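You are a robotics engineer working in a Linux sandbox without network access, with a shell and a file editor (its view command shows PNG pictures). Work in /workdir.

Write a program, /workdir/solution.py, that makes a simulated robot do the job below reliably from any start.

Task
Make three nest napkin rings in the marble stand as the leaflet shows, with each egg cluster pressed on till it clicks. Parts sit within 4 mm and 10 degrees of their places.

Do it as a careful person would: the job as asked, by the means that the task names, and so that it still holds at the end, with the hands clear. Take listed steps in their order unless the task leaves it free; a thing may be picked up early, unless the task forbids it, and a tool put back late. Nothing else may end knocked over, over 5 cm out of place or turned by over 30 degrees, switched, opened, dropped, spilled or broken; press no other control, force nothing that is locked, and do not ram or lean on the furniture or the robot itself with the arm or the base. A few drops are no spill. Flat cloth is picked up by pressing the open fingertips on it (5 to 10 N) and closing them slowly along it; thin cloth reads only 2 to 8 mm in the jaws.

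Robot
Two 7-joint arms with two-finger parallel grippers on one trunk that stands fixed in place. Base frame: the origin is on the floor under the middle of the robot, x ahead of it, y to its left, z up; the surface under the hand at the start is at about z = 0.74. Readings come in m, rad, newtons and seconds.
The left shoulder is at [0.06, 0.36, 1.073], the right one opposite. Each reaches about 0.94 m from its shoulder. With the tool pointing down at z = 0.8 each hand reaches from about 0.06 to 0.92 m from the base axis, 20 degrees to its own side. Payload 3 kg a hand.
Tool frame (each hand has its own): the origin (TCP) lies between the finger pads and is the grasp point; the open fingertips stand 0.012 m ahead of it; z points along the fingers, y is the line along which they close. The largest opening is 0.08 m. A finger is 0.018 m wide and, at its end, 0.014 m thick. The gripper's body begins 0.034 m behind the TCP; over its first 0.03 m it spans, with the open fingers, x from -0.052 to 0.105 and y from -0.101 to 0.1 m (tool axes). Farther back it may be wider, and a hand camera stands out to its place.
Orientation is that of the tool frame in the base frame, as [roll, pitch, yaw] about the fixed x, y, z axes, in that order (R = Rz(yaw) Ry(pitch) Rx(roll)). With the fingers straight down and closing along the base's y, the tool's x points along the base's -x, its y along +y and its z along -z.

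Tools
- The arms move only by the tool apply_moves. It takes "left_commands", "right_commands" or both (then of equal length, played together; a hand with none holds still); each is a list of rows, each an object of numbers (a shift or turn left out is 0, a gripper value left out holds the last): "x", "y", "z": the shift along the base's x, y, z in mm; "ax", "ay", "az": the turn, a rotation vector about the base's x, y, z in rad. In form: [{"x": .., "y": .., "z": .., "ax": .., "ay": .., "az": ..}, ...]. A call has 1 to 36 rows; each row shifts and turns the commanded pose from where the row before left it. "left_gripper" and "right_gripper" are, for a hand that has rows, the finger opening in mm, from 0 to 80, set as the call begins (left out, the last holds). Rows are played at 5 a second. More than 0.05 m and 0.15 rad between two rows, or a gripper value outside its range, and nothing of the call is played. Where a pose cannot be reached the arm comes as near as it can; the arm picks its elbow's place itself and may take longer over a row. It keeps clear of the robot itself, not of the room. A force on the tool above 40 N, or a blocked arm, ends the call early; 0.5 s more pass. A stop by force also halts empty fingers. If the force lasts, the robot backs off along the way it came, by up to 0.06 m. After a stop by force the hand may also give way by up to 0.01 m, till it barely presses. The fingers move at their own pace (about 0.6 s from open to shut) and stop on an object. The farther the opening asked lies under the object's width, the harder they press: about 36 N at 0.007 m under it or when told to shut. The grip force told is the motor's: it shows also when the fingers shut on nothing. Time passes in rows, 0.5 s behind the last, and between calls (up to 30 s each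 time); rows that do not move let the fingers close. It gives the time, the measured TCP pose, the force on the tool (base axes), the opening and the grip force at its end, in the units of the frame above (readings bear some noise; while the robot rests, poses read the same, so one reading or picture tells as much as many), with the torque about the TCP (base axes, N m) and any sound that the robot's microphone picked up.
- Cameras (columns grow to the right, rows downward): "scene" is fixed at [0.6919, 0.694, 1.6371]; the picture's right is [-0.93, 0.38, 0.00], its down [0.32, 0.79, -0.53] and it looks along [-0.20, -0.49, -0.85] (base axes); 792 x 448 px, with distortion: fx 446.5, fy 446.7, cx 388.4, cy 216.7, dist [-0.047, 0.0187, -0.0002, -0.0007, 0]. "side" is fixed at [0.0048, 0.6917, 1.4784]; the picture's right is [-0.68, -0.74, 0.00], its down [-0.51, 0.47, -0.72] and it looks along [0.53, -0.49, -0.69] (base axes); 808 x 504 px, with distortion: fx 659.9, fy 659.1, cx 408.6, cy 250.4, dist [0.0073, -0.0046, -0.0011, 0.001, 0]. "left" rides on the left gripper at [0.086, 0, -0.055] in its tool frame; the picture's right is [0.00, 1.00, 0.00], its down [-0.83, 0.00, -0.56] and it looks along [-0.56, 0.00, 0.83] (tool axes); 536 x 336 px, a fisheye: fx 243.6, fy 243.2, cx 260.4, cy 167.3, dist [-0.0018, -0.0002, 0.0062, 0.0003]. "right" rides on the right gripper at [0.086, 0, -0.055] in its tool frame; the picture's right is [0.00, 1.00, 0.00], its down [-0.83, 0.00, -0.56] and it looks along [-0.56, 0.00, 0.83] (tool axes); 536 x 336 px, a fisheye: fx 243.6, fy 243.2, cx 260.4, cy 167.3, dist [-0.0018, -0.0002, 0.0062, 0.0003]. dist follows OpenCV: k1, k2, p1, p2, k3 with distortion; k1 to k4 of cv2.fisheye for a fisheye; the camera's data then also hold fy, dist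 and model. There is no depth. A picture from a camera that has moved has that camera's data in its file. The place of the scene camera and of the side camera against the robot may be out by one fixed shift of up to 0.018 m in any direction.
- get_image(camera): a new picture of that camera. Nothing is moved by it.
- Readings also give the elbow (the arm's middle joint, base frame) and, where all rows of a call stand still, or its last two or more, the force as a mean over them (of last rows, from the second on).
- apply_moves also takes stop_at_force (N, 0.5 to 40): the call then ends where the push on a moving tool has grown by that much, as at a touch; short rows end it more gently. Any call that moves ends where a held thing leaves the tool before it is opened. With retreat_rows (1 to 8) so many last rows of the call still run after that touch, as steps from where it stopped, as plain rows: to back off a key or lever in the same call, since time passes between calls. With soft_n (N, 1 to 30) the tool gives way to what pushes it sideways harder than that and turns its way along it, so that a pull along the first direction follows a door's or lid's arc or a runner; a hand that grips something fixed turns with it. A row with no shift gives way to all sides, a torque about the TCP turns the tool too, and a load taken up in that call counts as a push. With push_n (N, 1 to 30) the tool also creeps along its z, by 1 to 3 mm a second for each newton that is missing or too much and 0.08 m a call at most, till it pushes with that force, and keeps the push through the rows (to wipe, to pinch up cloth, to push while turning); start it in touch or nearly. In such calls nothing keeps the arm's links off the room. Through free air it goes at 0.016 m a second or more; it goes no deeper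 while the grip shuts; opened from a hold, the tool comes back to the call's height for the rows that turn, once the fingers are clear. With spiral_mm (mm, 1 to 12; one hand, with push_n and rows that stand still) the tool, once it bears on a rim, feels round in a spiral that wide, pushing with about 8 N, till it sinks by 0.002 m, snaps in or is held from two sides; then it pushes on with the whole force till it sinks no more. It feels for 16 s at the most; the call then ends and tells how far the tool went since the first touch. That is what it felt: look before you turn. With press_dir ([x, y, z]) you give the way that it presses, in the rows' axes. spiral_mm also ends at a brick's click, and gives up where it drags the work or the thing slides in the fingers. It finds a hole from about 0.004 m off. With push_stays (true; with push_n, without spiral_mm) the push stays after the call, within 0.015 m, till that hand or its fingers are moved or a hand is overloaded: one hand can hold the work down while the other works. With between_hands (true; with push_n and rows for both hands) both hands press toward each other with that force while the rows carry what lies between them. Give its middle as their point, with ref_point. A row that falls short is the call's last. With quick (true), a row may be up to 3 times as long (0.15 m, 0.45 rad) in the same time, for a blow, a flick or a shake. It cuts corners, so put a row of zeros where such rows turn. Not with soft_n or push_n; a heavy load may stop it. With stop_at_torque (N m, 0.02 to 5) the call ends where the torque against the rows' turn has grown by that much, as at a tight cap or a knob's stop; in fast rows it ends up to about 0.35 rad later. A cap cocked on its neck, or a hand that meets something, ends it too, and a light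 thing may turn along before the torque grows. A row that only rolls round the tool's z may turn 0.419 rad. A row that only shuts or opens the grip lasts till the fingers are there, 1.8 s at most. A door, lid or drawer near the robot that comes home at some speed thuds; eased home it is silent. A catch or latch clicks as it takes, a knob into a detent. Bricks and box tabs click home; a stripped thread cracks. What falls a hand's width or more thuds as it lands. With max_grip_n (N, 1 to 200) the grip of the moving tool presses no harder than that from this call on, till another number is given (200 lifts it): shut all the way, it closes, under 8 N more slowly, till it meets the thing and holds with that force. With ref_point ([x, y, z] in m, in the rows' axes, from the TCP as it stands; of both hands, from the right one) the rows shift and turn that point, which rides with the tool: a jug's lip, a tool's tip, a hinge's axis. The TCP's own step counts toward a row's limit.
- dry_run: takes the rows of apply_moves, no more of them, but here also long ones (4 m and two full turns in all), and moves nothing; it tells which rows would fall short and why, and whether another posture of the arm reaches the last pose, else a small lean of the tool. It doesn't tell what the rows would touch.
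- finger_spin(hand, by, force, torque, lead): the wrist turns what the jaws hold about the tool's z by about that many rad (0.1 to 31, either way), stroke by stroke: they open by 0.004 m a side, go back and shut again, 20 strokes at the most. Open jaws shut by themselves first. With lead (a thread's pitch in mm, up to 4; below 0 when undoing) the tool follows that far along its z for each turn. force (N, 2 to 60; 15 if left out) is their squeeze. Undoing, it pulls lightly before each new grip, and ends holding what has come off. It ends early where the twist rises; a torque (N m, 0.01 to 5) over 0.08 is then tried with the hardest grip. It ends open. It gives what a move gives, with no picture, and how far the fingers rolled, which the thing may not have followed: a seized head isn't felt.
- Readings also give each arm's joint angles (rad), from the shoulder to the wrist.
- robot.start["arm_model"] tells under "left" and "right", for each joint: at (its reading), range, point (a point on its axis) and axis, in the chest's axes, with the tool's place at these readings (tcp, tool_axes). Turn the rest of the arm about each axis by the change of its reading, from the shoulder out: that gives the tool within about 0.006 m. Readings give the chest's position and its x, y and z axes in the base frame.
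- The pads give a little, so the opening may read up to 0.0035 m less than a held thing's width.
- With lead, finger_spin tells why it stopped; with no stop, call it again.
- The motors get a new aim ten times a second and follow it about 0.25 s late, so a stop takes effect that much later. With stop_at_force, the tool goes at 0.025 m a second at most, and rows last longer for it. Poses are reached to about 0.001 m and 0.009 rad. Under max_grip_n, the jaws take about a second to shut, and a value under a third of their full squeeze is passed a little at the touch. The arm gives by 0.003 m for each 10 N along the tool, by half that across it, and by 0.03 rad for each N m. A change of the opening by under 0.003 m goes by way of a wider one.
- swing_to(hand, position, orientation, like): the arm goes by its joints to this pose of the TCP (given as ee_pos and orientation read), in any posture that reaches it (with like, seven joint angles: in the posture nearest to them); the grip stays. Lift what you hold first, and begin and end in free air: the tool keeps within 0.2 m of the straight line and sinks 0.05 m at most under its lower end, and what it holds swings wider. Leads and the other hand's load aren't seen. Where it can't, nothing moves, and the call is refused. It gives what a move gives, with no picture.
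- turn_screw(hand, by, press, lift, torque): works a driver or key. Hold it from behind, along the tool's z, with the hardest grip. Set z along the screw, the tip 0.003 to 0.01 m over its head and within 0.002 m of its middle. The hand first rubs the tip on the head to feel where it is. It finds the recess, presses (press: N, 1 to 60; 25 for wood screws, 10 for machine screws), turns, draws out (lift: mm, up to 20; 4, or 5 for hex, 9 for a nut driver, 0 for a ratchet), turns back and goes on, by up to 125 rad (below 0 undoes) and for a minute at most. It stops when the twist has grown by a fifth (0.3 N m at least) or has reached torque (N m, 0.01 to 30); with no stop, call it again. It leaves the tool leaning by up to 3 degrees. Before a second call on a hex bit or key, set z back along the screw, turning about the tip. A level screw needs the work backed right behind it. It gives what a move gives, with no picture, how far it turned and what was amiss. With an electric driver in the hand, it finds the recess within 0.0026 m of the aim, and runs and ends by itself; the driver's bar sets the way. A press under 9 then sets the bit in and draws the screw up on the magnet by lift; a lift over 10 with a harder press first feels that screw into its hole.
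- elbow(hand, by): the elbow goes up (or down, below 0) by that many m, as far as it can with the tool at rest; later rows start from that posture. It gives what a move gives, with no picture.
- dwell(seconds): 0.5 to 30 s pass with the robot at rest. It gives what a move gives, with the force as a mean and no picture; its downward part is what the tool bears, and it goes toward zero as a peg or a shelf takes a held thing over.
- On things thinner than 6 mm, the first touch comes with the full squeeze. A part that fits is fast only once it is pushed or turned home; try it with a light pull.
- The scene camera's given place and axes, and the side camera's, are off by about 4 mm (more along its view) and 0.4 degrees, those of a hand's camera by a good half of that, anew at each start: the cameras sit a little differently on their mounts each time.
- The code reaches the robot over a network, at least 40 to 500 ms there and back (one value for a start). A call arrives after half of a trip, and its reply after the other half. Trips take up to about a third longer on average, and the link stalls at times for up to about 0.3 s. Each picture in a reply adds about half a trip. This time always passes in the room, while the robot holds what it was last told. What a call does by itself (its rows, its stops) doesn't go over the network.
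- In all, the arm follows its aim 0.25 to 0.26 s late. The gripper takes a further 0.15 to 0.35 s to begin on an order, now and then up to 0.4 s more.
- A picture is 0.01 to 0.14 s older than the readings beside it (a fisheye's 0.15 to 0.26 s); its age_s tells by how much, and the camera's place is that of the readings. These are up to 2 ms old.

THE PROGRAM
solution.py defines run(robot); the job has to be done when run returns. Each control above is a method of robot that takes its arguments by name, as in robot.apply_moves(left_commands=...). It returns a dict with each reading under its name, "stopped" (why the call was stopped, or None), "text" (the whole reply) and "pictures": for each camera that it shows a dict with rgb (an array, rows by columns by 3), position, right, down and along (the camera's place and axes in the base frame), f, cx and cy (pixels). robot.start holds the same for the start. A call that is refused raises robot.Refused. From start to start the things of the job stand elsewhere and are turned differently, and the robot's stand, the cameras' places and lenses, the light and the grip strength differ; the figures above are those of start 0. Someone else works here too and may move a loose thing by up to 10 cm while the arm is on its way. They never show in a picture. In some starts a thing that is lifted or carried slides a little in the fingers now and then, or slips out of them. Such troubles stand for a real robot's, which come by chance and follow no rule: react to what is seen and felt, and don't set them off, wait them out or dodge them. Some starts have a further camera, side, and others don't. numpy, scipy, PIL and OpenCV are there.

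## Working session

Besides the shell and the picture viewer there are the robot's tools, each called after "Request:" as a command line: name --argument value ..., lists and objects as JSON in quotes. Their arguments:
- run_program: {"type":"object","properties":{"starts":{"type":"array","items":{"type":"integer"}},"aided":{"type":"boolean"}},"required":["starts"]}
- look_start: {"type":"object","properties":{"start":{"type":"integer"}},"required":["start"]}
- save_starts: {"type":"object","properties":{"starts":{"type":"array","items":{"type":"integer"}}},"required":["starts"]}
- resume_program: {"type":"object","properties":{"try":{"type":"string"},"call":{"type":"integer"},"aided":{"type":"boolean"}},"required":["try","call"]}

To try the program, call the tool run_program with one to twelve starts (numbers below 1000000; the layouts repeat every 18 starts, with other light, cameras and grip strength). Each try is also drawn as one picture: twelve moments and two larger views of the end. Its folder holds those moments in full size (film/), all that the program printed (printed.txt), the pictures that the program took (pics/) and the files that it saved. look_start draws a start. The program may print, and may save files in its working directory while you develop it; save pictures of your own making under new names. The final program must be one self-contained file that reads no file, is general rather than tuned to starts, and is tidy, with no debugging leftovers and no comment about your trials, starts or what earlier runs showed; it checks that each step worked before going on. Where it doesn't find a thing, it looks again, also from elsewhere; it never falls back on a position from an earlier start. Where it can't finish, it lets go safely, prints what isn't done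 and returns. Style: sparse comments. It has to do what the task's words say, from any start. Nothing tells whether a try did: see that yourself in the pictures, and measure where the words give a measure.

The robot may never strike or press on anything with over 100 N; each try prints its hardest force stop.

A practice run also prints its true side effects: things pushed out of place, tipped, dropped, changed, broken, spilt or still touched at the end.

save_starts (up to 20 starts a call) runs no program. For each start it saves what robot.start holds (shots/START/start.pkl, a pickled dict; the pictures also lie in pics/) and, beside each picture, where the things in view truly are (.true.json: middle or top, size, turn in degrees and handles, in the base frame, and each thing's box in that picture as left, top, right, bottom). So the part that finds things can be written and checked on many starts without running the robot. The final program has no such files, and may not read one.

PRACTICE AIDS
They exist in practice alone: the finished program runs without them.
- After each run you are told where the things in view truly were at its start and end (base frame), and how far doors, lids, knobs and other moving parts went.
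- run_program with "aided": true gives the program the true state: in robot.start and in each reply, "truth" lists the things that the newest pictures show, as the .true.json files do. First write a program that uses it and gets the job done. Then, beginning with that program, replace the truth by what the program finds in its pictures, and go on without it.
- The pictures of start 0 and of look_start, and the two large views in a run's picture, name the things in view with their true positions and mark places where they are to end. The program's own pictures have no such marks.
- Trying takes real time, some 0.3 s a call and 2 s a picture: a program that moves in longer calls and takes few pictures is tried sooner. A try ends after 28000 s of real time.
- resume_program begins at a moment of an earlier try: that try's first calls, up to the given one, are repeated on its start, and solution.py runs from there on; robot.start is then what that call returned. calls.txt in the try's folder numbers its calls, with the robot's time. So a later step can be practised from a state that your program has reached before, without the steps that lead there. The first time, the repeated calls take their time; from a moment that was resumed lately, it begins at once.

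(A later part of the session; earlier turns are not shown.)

Request:
run_program --starts '[24,25,26,27,28,29,30,31,32,33,34,35]' --aided true

```text
start 24: the program ran to its end; ended at 70 s after 32 calls; force stops 1, the hardest at 40 N; side effects: none; picture: runs/008_start24/film.png
truly, at the start (base frame, m): marble stand middle [0.624, 0.121, 0.751], turned -87.0 degrees; steel hoop middle [0.479, 0.416, 0.773], turned 147.0 degrees; fern sprig middle [0.396, 0.257, 0.744], turned -73.0 degrees; twig nest middle [0.603, -0.133, 0.747], turned -90.0 degrees; steel hoop middle [0.545, 0.341, 0.773], turned -172.0 degrees; fern sprig middle [0.642, 0.398, 0.744], turned 101.0 degrees; twig nest middle [0.508, 0.058, 0.747], turned -4.0 degrees; steel hoop middle [0.727, 0.005, 0.773], turned -106.0 degrees; fern sprig middle [0.508, 0.178, 0.744], turned -172.0 degrees; twig nest middle [0.597, -0.283, 0.747], turned -125.0 degrees; egg cluster middle [0.743, -0.243, 0.753], turned -14.0 degrees; egg cluster middle [0.675, -0.116, 0.753], turned -180.0 degrees; egg cluster middle [0.503, -0.253, 0.753], turned 99.0 degrees; leaflet middle [0.898, 0.08, 0.873], turned -90.0 degrees
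truly, at the end (base frame, m): marble stand middle [0.624, 0.121, 0.751], turned -87.0 degrees; steel hoop middle [0.479, 0.416, 0.773], turned 147.0 degrees; fern sprig middle [0.396, 0.257, 0.744], turned -73.0 degrees; twig nest middle [0.603, -0.133, 0.747], turned -90.0 degrees; steel hoop middle [0.545, 0.341, 0.773], turned -172.0 degrees; fern sprig middle [0.642, 0.398, 0.744], turned 101.0 degrees; twig nest middle [0.508, 0.058, 0.747], turned -4.0 degrees; steel hoop middle [0.727, 0.005, 0.773], turned -106.0 degrees; fern sprig middle [0.508, 0.178, 0.744], turned -172.0 degrees; twig nest middle [0.597, -0.283, 0.747], turned -125.0 degrees; egg cluster middle [0.743, -0.243, 0.753], turned -14.0 degrees; egg cluster middle [0.675, -0.116, 0.753], turned -180.0 degrees; egg cluster middle [0.503, -0.253, 0.753], turned 99.0 degrees; leaflet middle [0.898, 0.08, 0.873], turned -90.0 degrees
the left arm was stopped: stopped in row 9 (left hand): the force on the tool passed its limit at 40 N (the readings are from after the stop); the commanded pose is now the measured one
1, self.steps(start, goal, 15, 0.12) + 1)
    y = _nx.arange(
        ~~~~~~~~~~^
        0, num, dtype=dt, device=device
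        ^^^^^^^^^^^^^^^^^^^^^^^^^^^^^^^
    ).reshape((-1,) + (1,) * ndim(delta))
    ^
numpy._core._exceptions._ArrayMemoryError: Unable to allocate 36.4 TiB for an array with shape (5002827552484,) and data type float64

calls 32 pics 10 clock 70.2 cpu 11

start 25: the program ran to its end; ended at 69 s after 32 calls; force stops 0; side effects: none; picture: runs/008_start25/film.png
truly, at the start (base frame, m): marble stand middle [0.585, 0.18, 0.751], turned -78.0 degrees; steel hoop middle [0.694, 0.051, 0.773], turned -96.0 degrees; fern sprig middle [0.756, 0.185, 0.744], turned 113.0 degrees; twig nest middle [0.443, 0.212, 0.747], turned 97.0 degrees; steel hoop middle [0.441, 0.149, 0.773], turned 165.0 degrees; fern sprig middle [0.713, 0.454, 0.744], turned 139.0 degrees; twig nest middle [0.452, 0.065, 0.747], turned 33.0 degrees; steel hoop middle [0.577, 0.383, 0.773], turned 151.0 degrees; fern sprig middle [0.384, 0.366, 0.744], turned -84.0 degrees; twig nest middle [0.794, -0.111, 0.747], turned -177.0 degrees; egg cluster middle [0.691, -0.154, 0.753], turned 90.0 degrees; egg cluster middle [0.866, -0.175, 0.753], turned 48.0 degrees; egg cluster middle [0.71, -0.082, 0.753], turned -76.0 degrees; bud vase middle [0.97, -0.36, 0.815], turned -70.0 degrees
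truly, at the end (base frame, m): marble stand middle [0.585, 0.18, 0.751], turned -78.0 degrees; steel hoop middle [0.694, 0.051, 0.773], turned -96.0 degrees; fern sprig middle [0.756, 0.185, 0.744], turned 113.0 degrees; twig nest middle [0.443, 0.212, 0.747], turned 97.0 degrees; steel hoop middle [0.441, 0.149, 0.773], turned 165.0 degrees; fern sprig middle [0.713, 0.454, 0.744], turned 139.0 degrees; twig nest middle [0.452, 0.065, 0.747], turned 33.0 degrees; steel hoop middle [0.577, 0.383, 0.773], turned 151.0 degrees; fern sprig middle [0.384, 0.366, 0.744], turned -84.0 degrees; twig nest middle [0.794, -0.111, 0.747], turned -177.0 degrees; egg cluster middle [0.691, -0.154, 0.753], turned 90.0 degrees; egg cluster middle [0.866, -0.175, 0.753], turned 48.0 degrees; egg cluster middle [0.71, -0.082, 0.753], turned -76.0 degrees
etween(start.R, spin(-swing) @ goal.R)
  File "solution.py", line 30, in between
    return Rotation.from_matrix(second @ first.T).as_rotvec()
           ~~~~~~~~~~~~~~~~~~~~^^^^^^^^^^^^^^^^^^
  File "scipy/spatial/transform/_rotation.pyx", line 1143, in scipy.spatial.transform._rotation.Rotation.from_matrix
ValueError: Non-positive determinant (left-handed or null coordinate frame) in rotation matrix 0: [[ 1.1e+18 -1.9e+18 -4.4e+15]
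 [-1.9e+18  3.4e+18 -2.6e+15]
 [-3.5e+15 -1.9e+15  4.5e+18]].

calls 32 pics 10 clock 68.9 cpu 12

start 26: the program ran to its end; ended at 78 s after 32 calls; force stops 1, the hardest at 48 N; side effects: nr stand is still touched; picture: runs/008_start26/film.png
truly, at the start (base frame, m): marble stand middle [0.605, 0.05, 0.751], turned -90.0 degrees; steel hoop middle [0.614, 0.341, 0.773], turned 23.0 degrees; fern sprig middle [0.476, 0.092, 0.744], turned 129.0 degrees; twig nest middle [0.52, -0.014, 0.747], turned -179.0 degrees; steel hoop middle [0.729, 0.041, 0.773], turned -30.0 degrees; fern sprig middle [0.41, 0.257, 0.744], turned 109.0 degrees; twig nest middle [0.704, -0.151, 0.747], turned -70.0 degrees; steel hoop middle [0.69, 0.28, 0.773], turned 178.0 degrees; fern sprig middle [0.527, 0.228, 0.744], turned 90.0 degrees; twig nest middle [0.712, 0.155, 0.747], turned -15.0 degrees; egg cluster middle [0.419, -0.147, 0.753], turned -157.0 degrees; egg cluster middle [0.734, -0.07, 0.753], turned -136.0 degrees; egg cluster middle [0.48, -0.217, 0.753], turned 52.0 degrees; leaflet middle [0.917, 0.062, 0.873], turned -90.0 degrees
truly, at the end (base frame, m): marble stand middle [0.604, 0.052, 0.751], turned -90.0 degrees; steel hoop middle [0.614, 0.341, 0.773], turned 23.0 degrees; fern sprig middle [0.476, 0.092, 0.744], turned 129.0 degrees; twig nest middle [0.52, -0.014, 0.747], turned -179.0 degrees; steel hoop middle [0.729, 0.041, 0.773], turned -30.0 degrees; fern sprig middle [0.41, 0.257, 0.744], turned 109.0 degrees; twig nest middle [0.704, -0.151, 0.747], turned -70.0 degrees; steel hoop middle [0.69, 0.28, 0.773], turned 178.0 degrees; fern sprig middle [0.527, 0.228, 0.744], turned 90.0 degrees; twig nest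 middle [0.712, 0.155, 0.747], turned -15.0 degrees; egg cluster middle [0.419, -0.147, 0.753], turned -157.0 degrees; egg cluster middle [0.734, -0.07, 0.753], turned -136.0 degrees; egg cluster middle [0.48, -0.217, 0.753], turned 52.0 degrees; leaflet middle [0.917, 0.062, 0.873], turned -90.0 degrees
the left arm was stopped: stopped in row 10 (left hand): the force on the tool passed its limit at 48 N (the readings are from after the stop); the commanded pose is now the measured one
              ~~~~~~~^^^^^^^^^^^^^^^^^
  File "solution.py", line 30, in between
    return Rotation.from_matrix(second @ first.T).as_rotvec()
           ~~~~~~~~~~~~~~~~~~~~^^^^^^^^^^^^^^^^^^
  File "scipy/spatial/transform/_rotation.pyx", line 1143, in scipy.spatial.transform._rotation.Rotation.from_matrix
ValueError: Non-positive determinant (left-handed or null coordinate frame) in rotation matrix 0: [[ 4.2e+27 -7.1e+27  8.1e+25]
 [-2.4e+27  4.1e+27 -1.7e+25]
 [ 8.5e+24  9.7e+25  9.6e+27]].

calls 32 pics 10 clock 77.8 cpu 16

start 27: the program ran to its end; ended at 70 s after 32 calls; force stops 1, the hardest at 43 N; side effects: none; picture: runs/008_start27/film.png
truly, at the start (base frame, m): marble stand middle [0.59, 0.35, 0.751], turned 88.0 degrees; steel hoop middle [0.67, 0.279, 0.773], turned -69.0 degrees; fern sprig middle [0.513, 0.103, 0.744], turned -137.0 degrees; twig nest middle [0.732, -0.112, 0.747], turned 53.0 degrees; steel hoop middle [0.751, 0.342, 0.773], turned 81.0 degrees; fern sprig middle [0.415, 0.428, 0.744], turned 160.0 degrees; twig nest middle [0.447, -0.044, 0.747], turned -21.0 degrees; steel hoop middle [0.623, 0.146, 0.773], turned -60.0 degrees; fern sprig middle [0.43, 0.307, 0.744], turned -119.0 degrees; twig nest middle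 [0.726, 0.028, 0.747], turned -106.0 degrees; egg cluster middle [0.653, 0.012, 0.753], turned 173.0 degrees; egg cluster middle [0.562, -0.005, 0.753], turned -9.0 degrees; egg cluster middle [0.742, 0.174, 0.753], turned 79.0 degrees
truly, at the end (base frame, m): marble stand middle [0.59, 0.35, 0.751], turned 88.0 degrees; steel hoop middle [0.67, 0.279, 0.773], turned -69.0 degrees; fern sprig middle [0.513, 0.103, 0.744], turned -137.0 degrees; twig nest middle [0.732, -0.112, 0.747], turned 53.0 degrees; steel hoop middle [0.751, 0.342, 0.773], turned 81.0 degrees; fern sprig middle [0.415, 0.428, 0.744], turned 160.0 degrees; twig nest middle [0.447, -0.044, 0.747], turned -21.0 degrees; steel hoop middle [0.623, 0.146, 0.773], turned -60.0 degrees; fern sprig middle [0.43, 0.307, 0.744], turned -119.0 degrees; twig nest middle [0.726, 0.028, 0.747], turned -106.0 degrees; egg cluster middle [0.653, 0.012, 0.753], turned 173.0 degrees; egg cluster middle [0.562, -0.005, 0.753], turned -9.0 degrees; egg cluster middle [0.742, 0.174, 0.753], turned 79.0 degrees
the left arm was stopped: stopped in row 20 (left hand): the force on the tool passed its limit at 43 N (the readings are from after the stop); the commanded pose is now the measured one
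              ~~~~~~~^^^^^^^^^^^^^^^^^
  File "solution.py", line 30, in between
    return Rotation.from_matrix(second @ first.T).as_rotvec()
           ~~~~~~~~~~~~~~~~~~~~^^^^^^^^^^^^^^^^^^
  File "scipy/spatial/transform/_rotation.pyx", line 1143, in scipy.spatial.transform._rotation.Rotation.from_matrix
ValueError: Non-positive determinant (left-handed or null coordinate frame) in rotation matrix 0: [[ 4.1e+27 -7.2e+27 -4.0e+25]
 [-2.4e+27  4.1e+27 -1.4e+25]
 [-2.2e+25 -4.5e+25  9.6e+27]].

calls 32 pics 10 clock 69.5 cpu 16

start 28: the program ran to its end; ended at 60 s after 32 calls; force stops 1, the hardest at 40 N; side effects: nr stand is still touched; picture: runs/008_start28/film.png
truly, at the start (base frame, m): marble stand middle [0.605, 0.2, 0.751], turned -90.0 degrees; steel hoop middle [0.451, 0.329, 0.773], turned -10.0 degrees; fern sprig middle [0.711, 0.369, 0.744], turned -54.0 degrees; twig nest middle [0.711, 0.034, 0.747], turned 79.0 degrees; steel hoop middle [0.707, 0.162, 0.773], turned 36.0 degrees; fern sprig middle [0.519, 0.423, 0.744], turned 35.0 degrees; twig nest middle [0.733, 0.267, 0.747], turned -152.0 degrees; steel hoop middle [0.762, 0.505, 0.773], turned 77.0 degrees; fern sprig middle [0.481, 0.186, 0.744], turned -35.0 degrees; twig nest middle [0.847, -0.116, 0.747], turned 29.0 degrees; egg cluster middle [0.552, -0.044, 0.753], turned 146.0 degrees; egg cluster middle [0.646, -0.013, 0.753], turned 156.0 degrees; egg cluster middle [0.612, -0.189, 0.753], turned 95.0 degrees; leaflet middle [0.905, 0.256, 0.873], turned -91.0 degrees
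truly, at the end (base frame, m): marble stand middle [0.605, 0.2, 0.751], turned -90.0 degrees; steel hoop middle [0.451, 0.329, 0.773], turned -10.0 degrees; fern sprig middle [0.711, 0.369, 0.744], turned -54.0 degrees; twig nest middle [0.711, 0.034, 0.747], turned 79.0 degrees; steel hoop middle [0.707, 0.162, 0.773], turned 36.0 degrees; fern sprig middle [0.519, 0.423, 0.744], turned 35.0 degrees; twig nest middle [0.733, 0.267, 0.747], turned -152.0 degrees; steel hoop middle [0.762, 0.505, 0.773], turned 77.0 degrees; fern sprig middle [0.481, 0.186, 0.744], turned -35.0 degrees; twig nest middle [0.847, -0.116, 0.747], turned 29.0 degrees; egg cluster middle [0.552, -0.044, 0.753], turned 146.0 degrees; egg cluster middle [0.646, -0.013, 0.753], turned 156.0 degrees; egg cluster middle [0.612, -0.189, 0.753], turned 95.0 degrees; leaflet middle [0.905, 0.256, 0.873], turned -91.0 degrees
the left arm was stopped: stopped in row 7 (left hand): the force on the tool passed its limit at 40 N (the readings are from after the stop); the commanded pose is now the measured one
              ~~~~~~~^^^^^^^^^^^^^^^^^
  File "solution.py", line 30, in between
    return Rotation.from_matrix(second @ first.T).as_rotvec()
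           ~~~~~~~~~~~~~~~~~~~~^^^^^^^^^^^^^^^^^^
  File "scipy/spatial/transform/_rotation.pyx", line 1143, in scipy.spatial.transform._rotation.Rotation.from_matrix
ValueError: Non-positive determinant (left-handed or null coordinate frame) in rotation matrix 0: [[ 4.1e+27 -7.2e+27 -1.2e+25]
 [-2.4e+27  4.1e+27 -3.8e+24]
 [-3.4e+24 -1.2e+25  9.6e+27]].

calls 32 pics 10 clock 60.3 cpu 9

start 29: the program ran to its end; ended at 76 s after 32 calls; force stops 0; side effects: none; picture: runs/008_start29/film.png
truly, at the start (base frame, m): marble stand middle [0.481, 0.198, 0.751], turned 167.0 degrees; steel hoop middle [0.58, 0.08, 0.773], turned -109.0 degrees; fern sprig middle [0.594, 0.4, 0.744], turned 129.0 degrees; twig nest middle [0.596, -0.214, 0.747], turned 9.0 degrees; steel hoop middle [0.708, 0.304, 0.773], turned -132.0 degrees; fern sprig middle [0.358, 0.344, 0.744], turned -150.0 degrees; twig nest middle [0.452, -0.223, 0.747], turned 89.0 degrees; steel hoop middle [0.506, 0.463, 0.773], turned 66.0 degrees; fern sprig middle [0.606, 0.54, 0.744], turned 113.0 degrees; twig nest middle [0.735, -0.058, 0.747], turned -17.0 degrees; egg cluster middle [0.61, -0.03, 0.753], turned -137.0 degrees; egg cluster middle [0.353, 0.029, 0.753], turned 159.0 degrees; egg cluster middle [0.487, -0.064, 0.753], turned -43.0 degrees; leaflet middle [0.887, 0.252, 0.873], turned -90.0 degrees
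truly, at the end (base frame, m): marble stand middle [0.481, 0.198, 0.751], turned 167.0 degrees; steel hoop middle [0.58, 0.08, 0.773], turned -109.0 degrees; fern sprig middle [0.594, 0.4, 0.744], turned 129.0 degrees; twig nest middle [0.596, -0.214, 0.747], turned 9.0 degrees; steel hoop middle [0.708, 0.304, 0.773], turned -132.0 degrees; fern sprig middle [0.358, 0.344, 0.744], turned -150.0 degrees; twig nest middle [0.452, -0.223, 0.747], turned 89.0 degrees; steel hoop middle [0.506, 0.463, 0.773], turned 66.0 degrees; fern sprig middle [0.606, 0.54, 0.744], turned 113.0 degrees; twig nest middle [0.735, -0.058, 0.747], turned -17.0 degrees; egg cluster middle [0.61, -0.03, 0.753], turned -137.0 degrees; egg cluster middle [0.353, 0.029, 0.753], turned 159.0 degrees; egg cluster middle [0.487, -0.064, 0.753], turned -43.0 degrees; bud vase middle [0.97, -0.36, 0.815], turned -70.0 degrees; leaflet middle [0.887, 0.252, 0.873], turned -90.0 degrees
etween(start.R, spin(-swing) @ goal.R)
  File "solution.py", line 30, in between
    return Rotation.from_matrix(second @ first.T).as_rotvec()
           ~~~~~~~~~~~~~~~~~~~~^^^^^^^^^^^^^^^^^^
  File "scipy/spatial/transform/_rotation.pyx", line 1143, in scipy.spatial.transform._rotation.Rotation.from_matrix
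ValueError: Non-positive determinant (left-handed or null coordinate frame) in rotation matrix 0: [[ 1.1e+18 -2.0e+18 -9.0e+15]
 [-2.0e+18  3.4e+18  5.7e+15]
 [ 1.7e+15 -9.9e+15  4.5e+18]].

calls 32 pics 10 clock 75.9 cpu 9

start 30: the program ran to its end; ended at 70 s after 32 calls; force stops 0; side effects: none; picture: runs/008_start30/film.png
truly, at the start (base frame, m): marble stand middle [0.649, 0.195, 0.751], turned -88.0 degrees; steel hoop middle [0.795, 0.226, 0.773], turned -93.0 degrees; fern sprig middle [0.674, 0.425, 0.744], turned 104.0 degrees; twig nest middle [0.82, -0.003, 0.747], turned 96.0 degrees; steel hoop middle [0.473, 0.152, 0.773], turned -49.0 degrees; fern sprig middle [0.505, 0.32, 0.744], turned -88.0 degrees; twig nest middle [0.515, -0.141, 0.747], turned -79.0 degrees; steel hoop middle [0.785, 0.317, 0.773], turned 56.0 degrees; fern sprig middle [0.4, 0.436, 0.744], turned -50.0 degrees; twig nest middle [0.735, -0.176, 0.747], turned 90.0 degrees; egg cluster middle [0.779, 0.163, 0.753], turned -177.0 degrees; egg cluster middle [0.738, -0.002, 0.753], turned -76.0 degrees; egg cluster middle [0.483, 0.046, 0.753], turned 118.0 degrees; leaflet middle [0.98, 0.203, 0.873], turned -92.0 degrees
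truly, at the end (base frame, m): marble stand middle [0.649, 0.195, 0.751], turned -88.0 degrees; steel hoop middle [0.795, 0.226, 0.773], turned -93.0 degrees; fern sprig middle [0.674, 0.425, 0.744], turned 104.0 degrees; twig nest middle [0.82, -0.003, 0.747], turned 96.0 degrees; steel hoop middle [0.473, 0.152, 0.773], turned -49.0 degrees; fern sprig middle [0.505, 0.32, 0.744], turned -88.0 degrees; twig nest middle [0.515, -0.141, 0.747], turned -79.0 degrees; steel hoop middle [0.785, 0.317, 0.773], turned 56.0 degrees; fern sprig middle [0.4, 0.436, 0.744], turned -50.0 degrees; twig nest middle [0.735, -0.176, 0.747], turned 90.0 degrees; egg cluster middle [0.779, 0.163, 0.753], turned -177.0 degrees; egg cluster middle [0.738, -0.002, 0.753], turned -76.0 degrees; egg cluster middle [0.483, 0.046, 0.753], turned 118.0 degrees; leaflet middle [0.98, 0.203, 0.873], turned -92.0 degrees; bud vase middle [1.02, -0.31, 0.815], turned -70.0 degrees
              ~~~~~~~^^^^^^^^^^^^^^^^^
  File "solution.py", line 30, in between
    return Rotation.from_matrix(second @ first.T).as_rotvec()
           ~~~~~~~~~~~~~~~~~~~~^^^^^^^^^^^^^^^^^^
  File "scipy/spatial/transform/_rotation.pyx", line 1143, in scipy.spatial.transform._rotation.Rotation.from_matrix
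ValueError: Non-positive determinant (left-handed or null coordinate frame) in rotation matrix 0: [[ 2.4e+27 -4.1e+27  7.7e+24]
 [-4.1e+27  7.1e+27  6.9e+24]
 [ 8.7e+24  2.6e+24  9.6e+27]].

calls 32 pics 10 clock 70.0 cpu 11

start 31: the program ran to its end; ended at 74 s after 32 calls; force stops 1, the hardest at 52 N; side effects: nr hoop0 is still touched; picture: runs/008_start31/film.png
truly, at the start (base frame, m): marble stand middle [0.615, 0.206, 0.751], turned 169.0 degrees; steel hoop middle [0.576, 0.031, 0.773], turned -62.0 degrees; fern sprig middle [0.371, 0.467, 0.744], turned -126.0 degrees; twig nest middle [0.353, -0.037, 0.747], turned 38.0 degrees; steel hoop middle [0.561, 0.307, 0.773], turned 9.0 degrees; fern sprig middle [0.709, 0.56, 0.744], turned -125.0 degrees; twig nest middle [0.586, -0.136, 0.747], turned -152.0 degrees; steel hoop middle [0.755, 0.414, 0.773], turned -123.0 degrees; fern sprig middle [0.557, 0.398, 0.744], turned 112.0 degrees; twig nest middle [0.75, 0.011, 0.747], turned -102.0 degrees; egg cluster middle [0.622, -0.038, 0.753], turned 167.0 degrees; egg cluster middle [0.666, 0.041, 0.753], turned 144.0 degrees; egg cluster middle [0.724, -0.142, 0.753], turned -157.0 degrees; leaflet middle [0.907, 0.164, 0.873], turned -90.0 degrees; bud vase middle [0.97, -0.36, 0.815], turned -70.0 degrees
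truly, at the end (base frame, m): marble stand middle [0.615, 0.206, 0.751], turned 169.0 degrees; steel hoop middle [0.577, 0.028, 0.774], turned -62.0 degrees; fern sprig middle [0.371, 0.467, 0.744], turned -126.0 degrees; twig nest middle [0.353, -0.037, 0.747], turned 38.0 degrees; steel hoop middle [0.561, 0.307, 0.773], turned 9.0 degrees; fern sprig middle [0.709, 0.56, 0.744], turned -125.0 degrees; twig nest middle [0.586, -0.136, 0.747], turned -152.0 degrees; fern sprig middle [0.557, 0.398, 0.744], turned 112.0 degrees; twig nest middle [0.75, 0.011, 0.747], turned -102.0 degrees; egg cluster middle [0.622, -0.038, 0.753], turned 167.0 degrees; egg cluster middle [0.666, 0.041, 0.753], turned 144.0 degrees; egg cluster middle [0.724, -0.142, 0.753], turned -157.0 degrees; leaflet middle [0.907, 0.164, 0.873], turned -90.0 degrees
the left arm was stopped: stopped in row 8 (left hand): the force on the tool passed its limit at 52 N (the readings are from after the stop); the commanded pose is now the measured one
1, self.steps(start, goal, 15, 0.12) + 1)
    y = _nx.arange(
        ~~~~~~~~~~^
        0, num, dtype=dt, device=device
        ^^^^^^^^^^^^^^^^^^^^^^^^^^^^^^^
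    ).reshape((-1,) + (1,) * ndim(delta))
    ^
numpy._core._exceptions._ArrayMemoryError: Unable to allocate 25.7 TiB for an array with shape (3530508136546,) and data type float64

calls 32 pics 10 clock 74.2 cpu 14

start 32: the program ran to its end; ended at 70 s after 32 calls; force stops 1, the hardest at 59 N; side effects: none; picture: runs/008_start32/film.png
truly, at the start (base frame, m): marble stand middle [0.621, 0.056, 0.751], turned -96.0 degrees; steel hoop middle [0.606, 0.286, 0.773], turned -128.0 degrees; fern sprig middle [0.355, 0.211, 0.744], turned 125.0 degrees; twig nest middle [0.524, 0.162, 0.747], turned 146.0 degrees; steel hoop middle [0.712, 0.192, 0.773], turned 74.0 degrees; fern sprig middle [0.621, 0.431, 0.744], turned 98.0 degrees; twig nest middle [0.422, -0.278, 0.747], turned -144.0 degrees; steel hoop middle [0.446, 0.091, 0.773], turned 166.0 degrees; fern sprig middle [0.389, 0.423, 0.744], turned -126.0 degrees; twig nest middle [0.641, -0.164, 0.747], turned -22.0 degrees; egg cluster middle [0.51, -0.09, 0.753], turned -23.0 degrees; egg cluster middle [0.646, -0.342, 0.753], turned 158.0 degrees; egg cluster middle [0.876, -0.159, 0.753], turned 83.0 degrees; leaflet middle [0.856, 0.205, 0.873], turned -91.0 degrees
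truly, at the end (base frame, m): marble stand middle [0.621, 0.056, 0.751], turned -96.0 degrees; steel hoop middle [0.606, 0.286, 0.773], turned -128.0 degrees; fern sprig middle [0.355, 0.211, 0.744], turned 125.0 degrees; twig nest middle [0.548, 0.222, 0.747], turned 145.0 degrees; steel hoop middle [0.712, 0.192, 0.773], turned 74.0 degrees; fern sprig middle [0.621, 0.431, 0.744], turned 98.0 degrees; twig nest middle [0.422, -0.278, 0.747], turned -144.0 degrees; steel hoop middle [0.446, 0.091, 0.773], turned 166.0 degrees; fern sprig middle [0.389, 0.423, 0.744], turned -126.0 degrees; twig nest middle [0.641, -0.164, 0.747], turned -22.0 degrees; egg cluster middle [0.51, -0.09, 0.753], turned -23.0 degrees; egg cluster middle [0.646, -0.342, 0.753], turned 158.0 degrees; egg cluster middle [0.876, -0.159, 0.753], turned 83.0 degrees; leaflet middle [0.856, 0.205, 0.873], turned -91.0 degrees
the left arm was stopped: stopped in row 9 (left hand): the force on the tool passed its limit at 59 N (the readings are from after the stop); the commanded pose is now the measured one
1, self.steps(start, goal, 15, 0.12) + 1)
    y = _nx.arange(
        ~~~~~~~~~~^
        0, num, dtype=dt, device=device
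        ^^^^^^^^^^^^^^^^^^^^^^^^^^^^^^^
    ).reshape((-1,) + (1,) * ndim(delta))
    ^
numpy._core._exceptions._ArrayMemoryError: Unable to allocate 11.1 TiB for an array with shape (1531786129118,) and data type float64

calls 32 pics 10 clock 70.0 cpu 18

start 33: the program ran to its end; ended at 67 s after 32 calls; force stops 1, the hardest at 40 N; side effects: nr stand is still touched; picture: runs/008_start33/film.png
truly, at the start (base frame, m): marble stand middle [0.586, 0.279, 0.751], turned -74.0 degrees; steel hoop middle [0.419, 0.276, 0.773], turned 88.0 degrees; fern sprig middle [0.731, 0.366, 0.744], turned -87.0 degrees; twig nest middle [0.655, -0.072, 0.747], turned -29.0 degrees; steel hoop middle [0.662, 0.537, 0.773], turned 57.0 degrees; fern sprig middle [0.729, 0.463, 0.744], turned 159.0 degrees; twig nest middle [0.458, 0.199, 0.747], turned -169.0 degrees; steel hoop middle [0.458, 0.545, 0.773], turned -41.0 degrees; fern sprig middle [0.704, 0.641, 0.744], turned -82.0 degrees; twig nest middle [0.707, 0.068, 0.747], turned 62.0 degrees; egg cluster middle [0.778, -0.002, 0.753], turned -23.0 degrees; egg cluster middle [0.71, 0.268, 0.753], turned -53.0 degrees; egg cluster middle [0.385, 0.139, 0.753], turned 85.0 degrees; bud vase middle [0.97, -0.26, 0.815], turned -70.0 degrees
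truly, at the end (base frame, m): marble stand middle [0.585, 0.28, 0.751], turned -74.0 degrees; steel hoop middle [0.419, 0.276, 0.773], turned 88.0 degrees; fern sprig middle [0.731, 0.366, 0.744], turned -87.0 degrees; twig nest middle [0.655, -0.072, 0.747], turned -29.0 degrees; steel hoop middle [0.662, 0.537, 0.773], turned 57.0 degrees; fern sprig middle [0.729, 0.463, 0.744], turned 159.0 degrees; twig nest middle [0.458, 0.199, 0.747], turned -169.0 degrees; steel hoop middle [0.458, 0.545, 0.773], turned -41.0 degrees; fern sprig middle [0.704, 0.641, 0.744], turned -82.0 degrees; twig nest middle [0.707, 0.068, 0.747], turned 62.0 degrees; egg cluster middle [0.778, -0.002, 0.753], turned -23.0 degrees; egg cluster middle [0.71, 0.268, 0.753], turned -53.0 degrees; egg cluster middle [0.385, 0.139, 0.753], turned 85.0 degrees; leaflet middle [0.897, 0.282, 0.873], turned -89.0 degrees
the left arm was stopped: stopped in row 10 (left hand): the force on the tool passed its limit at 40 N (the readings are from after the stop); the commanded pose is now the measured one
              ~~~~~~~^^^^^^^^^^^^^^^^^
  File "solution.py", line 30, in between
    return Rotation.from_matrix(second @ first.T).as_rotvec()
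           ~~~~~~~~~~~~~~~~~~~~^^^^^^^^^^^^^^^^^^
  File "scipy/spatial/transform/_rotation.pyx", line 1143, in scipy.spatial.transform._rotation.Rotation.from_matrix
ValueError: Non-positive determinant (left-handed or null coordinate frame) in rotation matrix 0: [[ 4.1e+27 -7.2e+27 -1.2e+25]
 [-2.4e+27  4.2e+27 -2.7e+25]
 [-4.3e+25 -2.1e+25  9.6e+27]].

calls 32 pics 10 clock 67.3 cpu 11

start 34: the program ran to its end; ended at 82 s after 32 calls; force stops 1, the hardest at 51 N; side effects: nr stand is still touched; picture: runs/008_start34/film.png
truly, at the start (base frame, m): marble stand middle [0.498, 0.13, 0.751], turned 0.0 degrees; steel hoop middle [0.725, 0.594, 0.773], turned -83.0 degrees; fern sprig middle [0.69, 0.441, 0.744], turned -104.0 degrees; twig nest middle [0.375, -0.047, 0.747], turned 167.0 degrees; steel hoop middle [0.586, 0.398, 0.773], turned 41.0 degrees; fern sprig middle [0.527, 0.614, 0.744], turned -161.0 degrees; twig nest middle [0.707, -0.03, 0.747], turned 152.0 degrees; steel hoop middle [0.713, 0.37, 0.773], turned -23.0 degrees; fern sprig middle [0.545, 0.284, 0.744], turned 61.0 degrees; twig nest middle [0.69, 0.215, 0.747], turned 8.0 degrees; egg cluster middle [0.499, 0.025, 0.753], turned 38.0 degrees; egg cluster middle [0.634, -0.062, 0.753], turned -104.0 degrees; egg cluster middle [0.656, -0.169, 0.753], turned -3.0 degrees
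truly, at the end (base frame, m): marble stand middle [0.498, 0.13, 0.751], turned 0.0 degrees; steel hoop middle [0.725, 0.594, 0.773], turned -83.0 degrees; fern sprig middle [0.69, 0.441, 0.744], turned -104.0 degrees; twig nest middle [0.375, -0.047, 0.747], turned 167.0 degrees; steel hoop middle [0.586, 0.398, 0.773], turned 41.0 degrees; fern sprig middle [0.527, 0.614, 0.744], turned -161.0 degrees; twig nest middle [0.707, -0.03, 0.747], turned 152.0 degrees; steel hoop middle [0.713, 0.37, 0.773], turned -23.0 degrees; fern sprig middle [0.545, 0.284, 0.744], turned 61.0 degrees; twig nest middle [0.69, 0.215, 0.747], turned 8.0 degrees; egg cluster middle [0.499, 0.025, 0.753], turned 38.0 degrees; egg cluster middle [0.634, -0.062, 0.753], turned -104.0 degrees; egg cluster middle [0.656, -0.169, 0.753], turned -3.0 degrees
the left arm was stopped: stopped in row 8 (left hand): the force on the tool passed its limit at 51 N (the readings are from after the stop); the commanded pose is now the measured one
              ~~~~~~~^^^^^^^^^^^^^^^^^
  File "solution.py", line 30, in between
    return Rotation.from_matrix(second @ first.T).as_rotvec()
           ~~~~~~~~~~~~~~~~~~~~^^^^^^^^^^^^^^^^^^
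  File "scipy/spatial/transform/_rotation.pyx", line 1143, in scipy.spatial.transform._rotation.Rotation.from_matrix
ValueError: Non-positive determinant (left-handed or null coordinate frame) in rotation matrix 0: [[ 4.1e+27 -7.2e+27 -5.7e+24]
 [-2.4e+27  4.1e+27  1.1e+25]
 [ 1.6e+25 -2.5e+24  9.6e+27]].

calls 32 pics 10 clock 81.8 cpu 12

start 35: the program ran to its end; ended at 76 s after 32 calls; force stops 1, the hardest at 40 N; side effects: none; picture: runs/008_start35/film.png
truly, at the start (base frame, m): marble stand middle [0.667, 0.194, 0.751], turned -91.0 degrees; steel hoop middle [0.71, 0.602, 0.773], turned -29.0 degrees; fern sprig middle [0.605, 0.526, 0.744], turned 74.0 degrees; twig nest middle [0.633, -0.02, 0.747], turned -4.0 degrees; steel hoop middle [0.731, 0.396, 0.773], turned 153.0 degrees; fern sprig middle [0.559, 0.233, 0.744], turned -79.0 degrees; twig nest middle [0.528, 0.082, 0.747], turned -119.0 degrees; steel hoop middle [0.855, 0.528, 0.773], turned -78.0 degrees; fern sprig middle [0.773, 0.299, 0.744], turned -164.0 degrees; twig nest middle [0.586, -0.176, 0.747], turned -61.0 degrees; egg cluster middle [0.695, -0.135, 0.753], turned 36.0 degrees; egg cluster middle [0.77, 0.062, 0.753], turned -169.0 degrees; egg cluster middle [0.807, -0.041, 0.753], turned -17.0 degrees
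truly, at the end (base frame, m): marble stand middle [0.667, 0.194, 0.751], turned -91.0 degrees; steel hoop middle [0.71, 0.602, 0.773], turned -29.0 degrees; fern sprig middle [0.605, 0.526, 0.744], turned 74.0 degrees; twig nest middle [0.633, -0.02, 0.747], turned -4.0 degrees; steel hoop middle [0.731, 0.396, 0.773], turned 153.0 degrees; fern sprig middle [0.559, 0.233, 0.744], turned -79.0 degrees; twig nest middle [0.528, 0.082, 0.747], turned -119.0 degrees; steel hoop middle [0.855, 0.528, 0.773], turned -78.0 degrees; fern sprig middle [0.773, 0.299, 0.744], turned -164.0 degrees; twig nest middle [0.586, -0.176, 0.747], turned -61.0 degrees; egg cluster middle [0.695, -0.135, 0.753], turned 36.0 degrees; egg cluster middle [0.77, 0.062, 0.753], turned -169.0 degrees; egg cluster middle [0.807, -0.041, 0.753], turned -17.0 degrees; leaflet middle [0.965, 0.186, 0.873], turned -88.0 degrees
the left arm was stopped: stopped in row 9 (left hand): the force on the tool passed its limit at 40 N (the readings are from after the stop); the commanded pose is now the measured one
              ~~~~~~~^^^^^^^^^^^^^^^^^
  File "solution.py", line 30, in between
    return Rotation.from_matrix(second @ first.T).as_rotvec()
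           ~~~~~~~~~~~~~~~~~~~~^^^^^^^^^^^^^^^^^^
  File "scipy/spatial/transform/_rotation.pyx", line 1143, in scipy.spatial.transform._rotation.Rotation.from_matrix
ValueError: Non-positive determinant (left-handed or null coordinate frame) in rotation matrix 0: [[ 4.1e+27 -7.2e+27 -5.6e+24]
 [-2.4e+27  4.1e+27 -5.6e+24]
 [-1.1e+25 -8.6e+24  9.6e+27]].

calls 32 pics 10 clock 76.3 cpu 17
```

```bash
cd /workdir; wc src/*; ls
```

```text
  299  1553 11186 src/a_shapes.py
  154   931  7405 src/b_view.py
  154   972  7550 src/c_fit.py
  109   625  5625 src/d_find.py
  164   944  7939 src/e_arm.py
   94   612  4701 src/f_site.py
  253  1292 12094 src/g_job.py
   58   433  3994 src/z_dev.py
 1285  7362 60494 total
build.sh
pics
runs
shots
solution.py
src
start0
tmp
```

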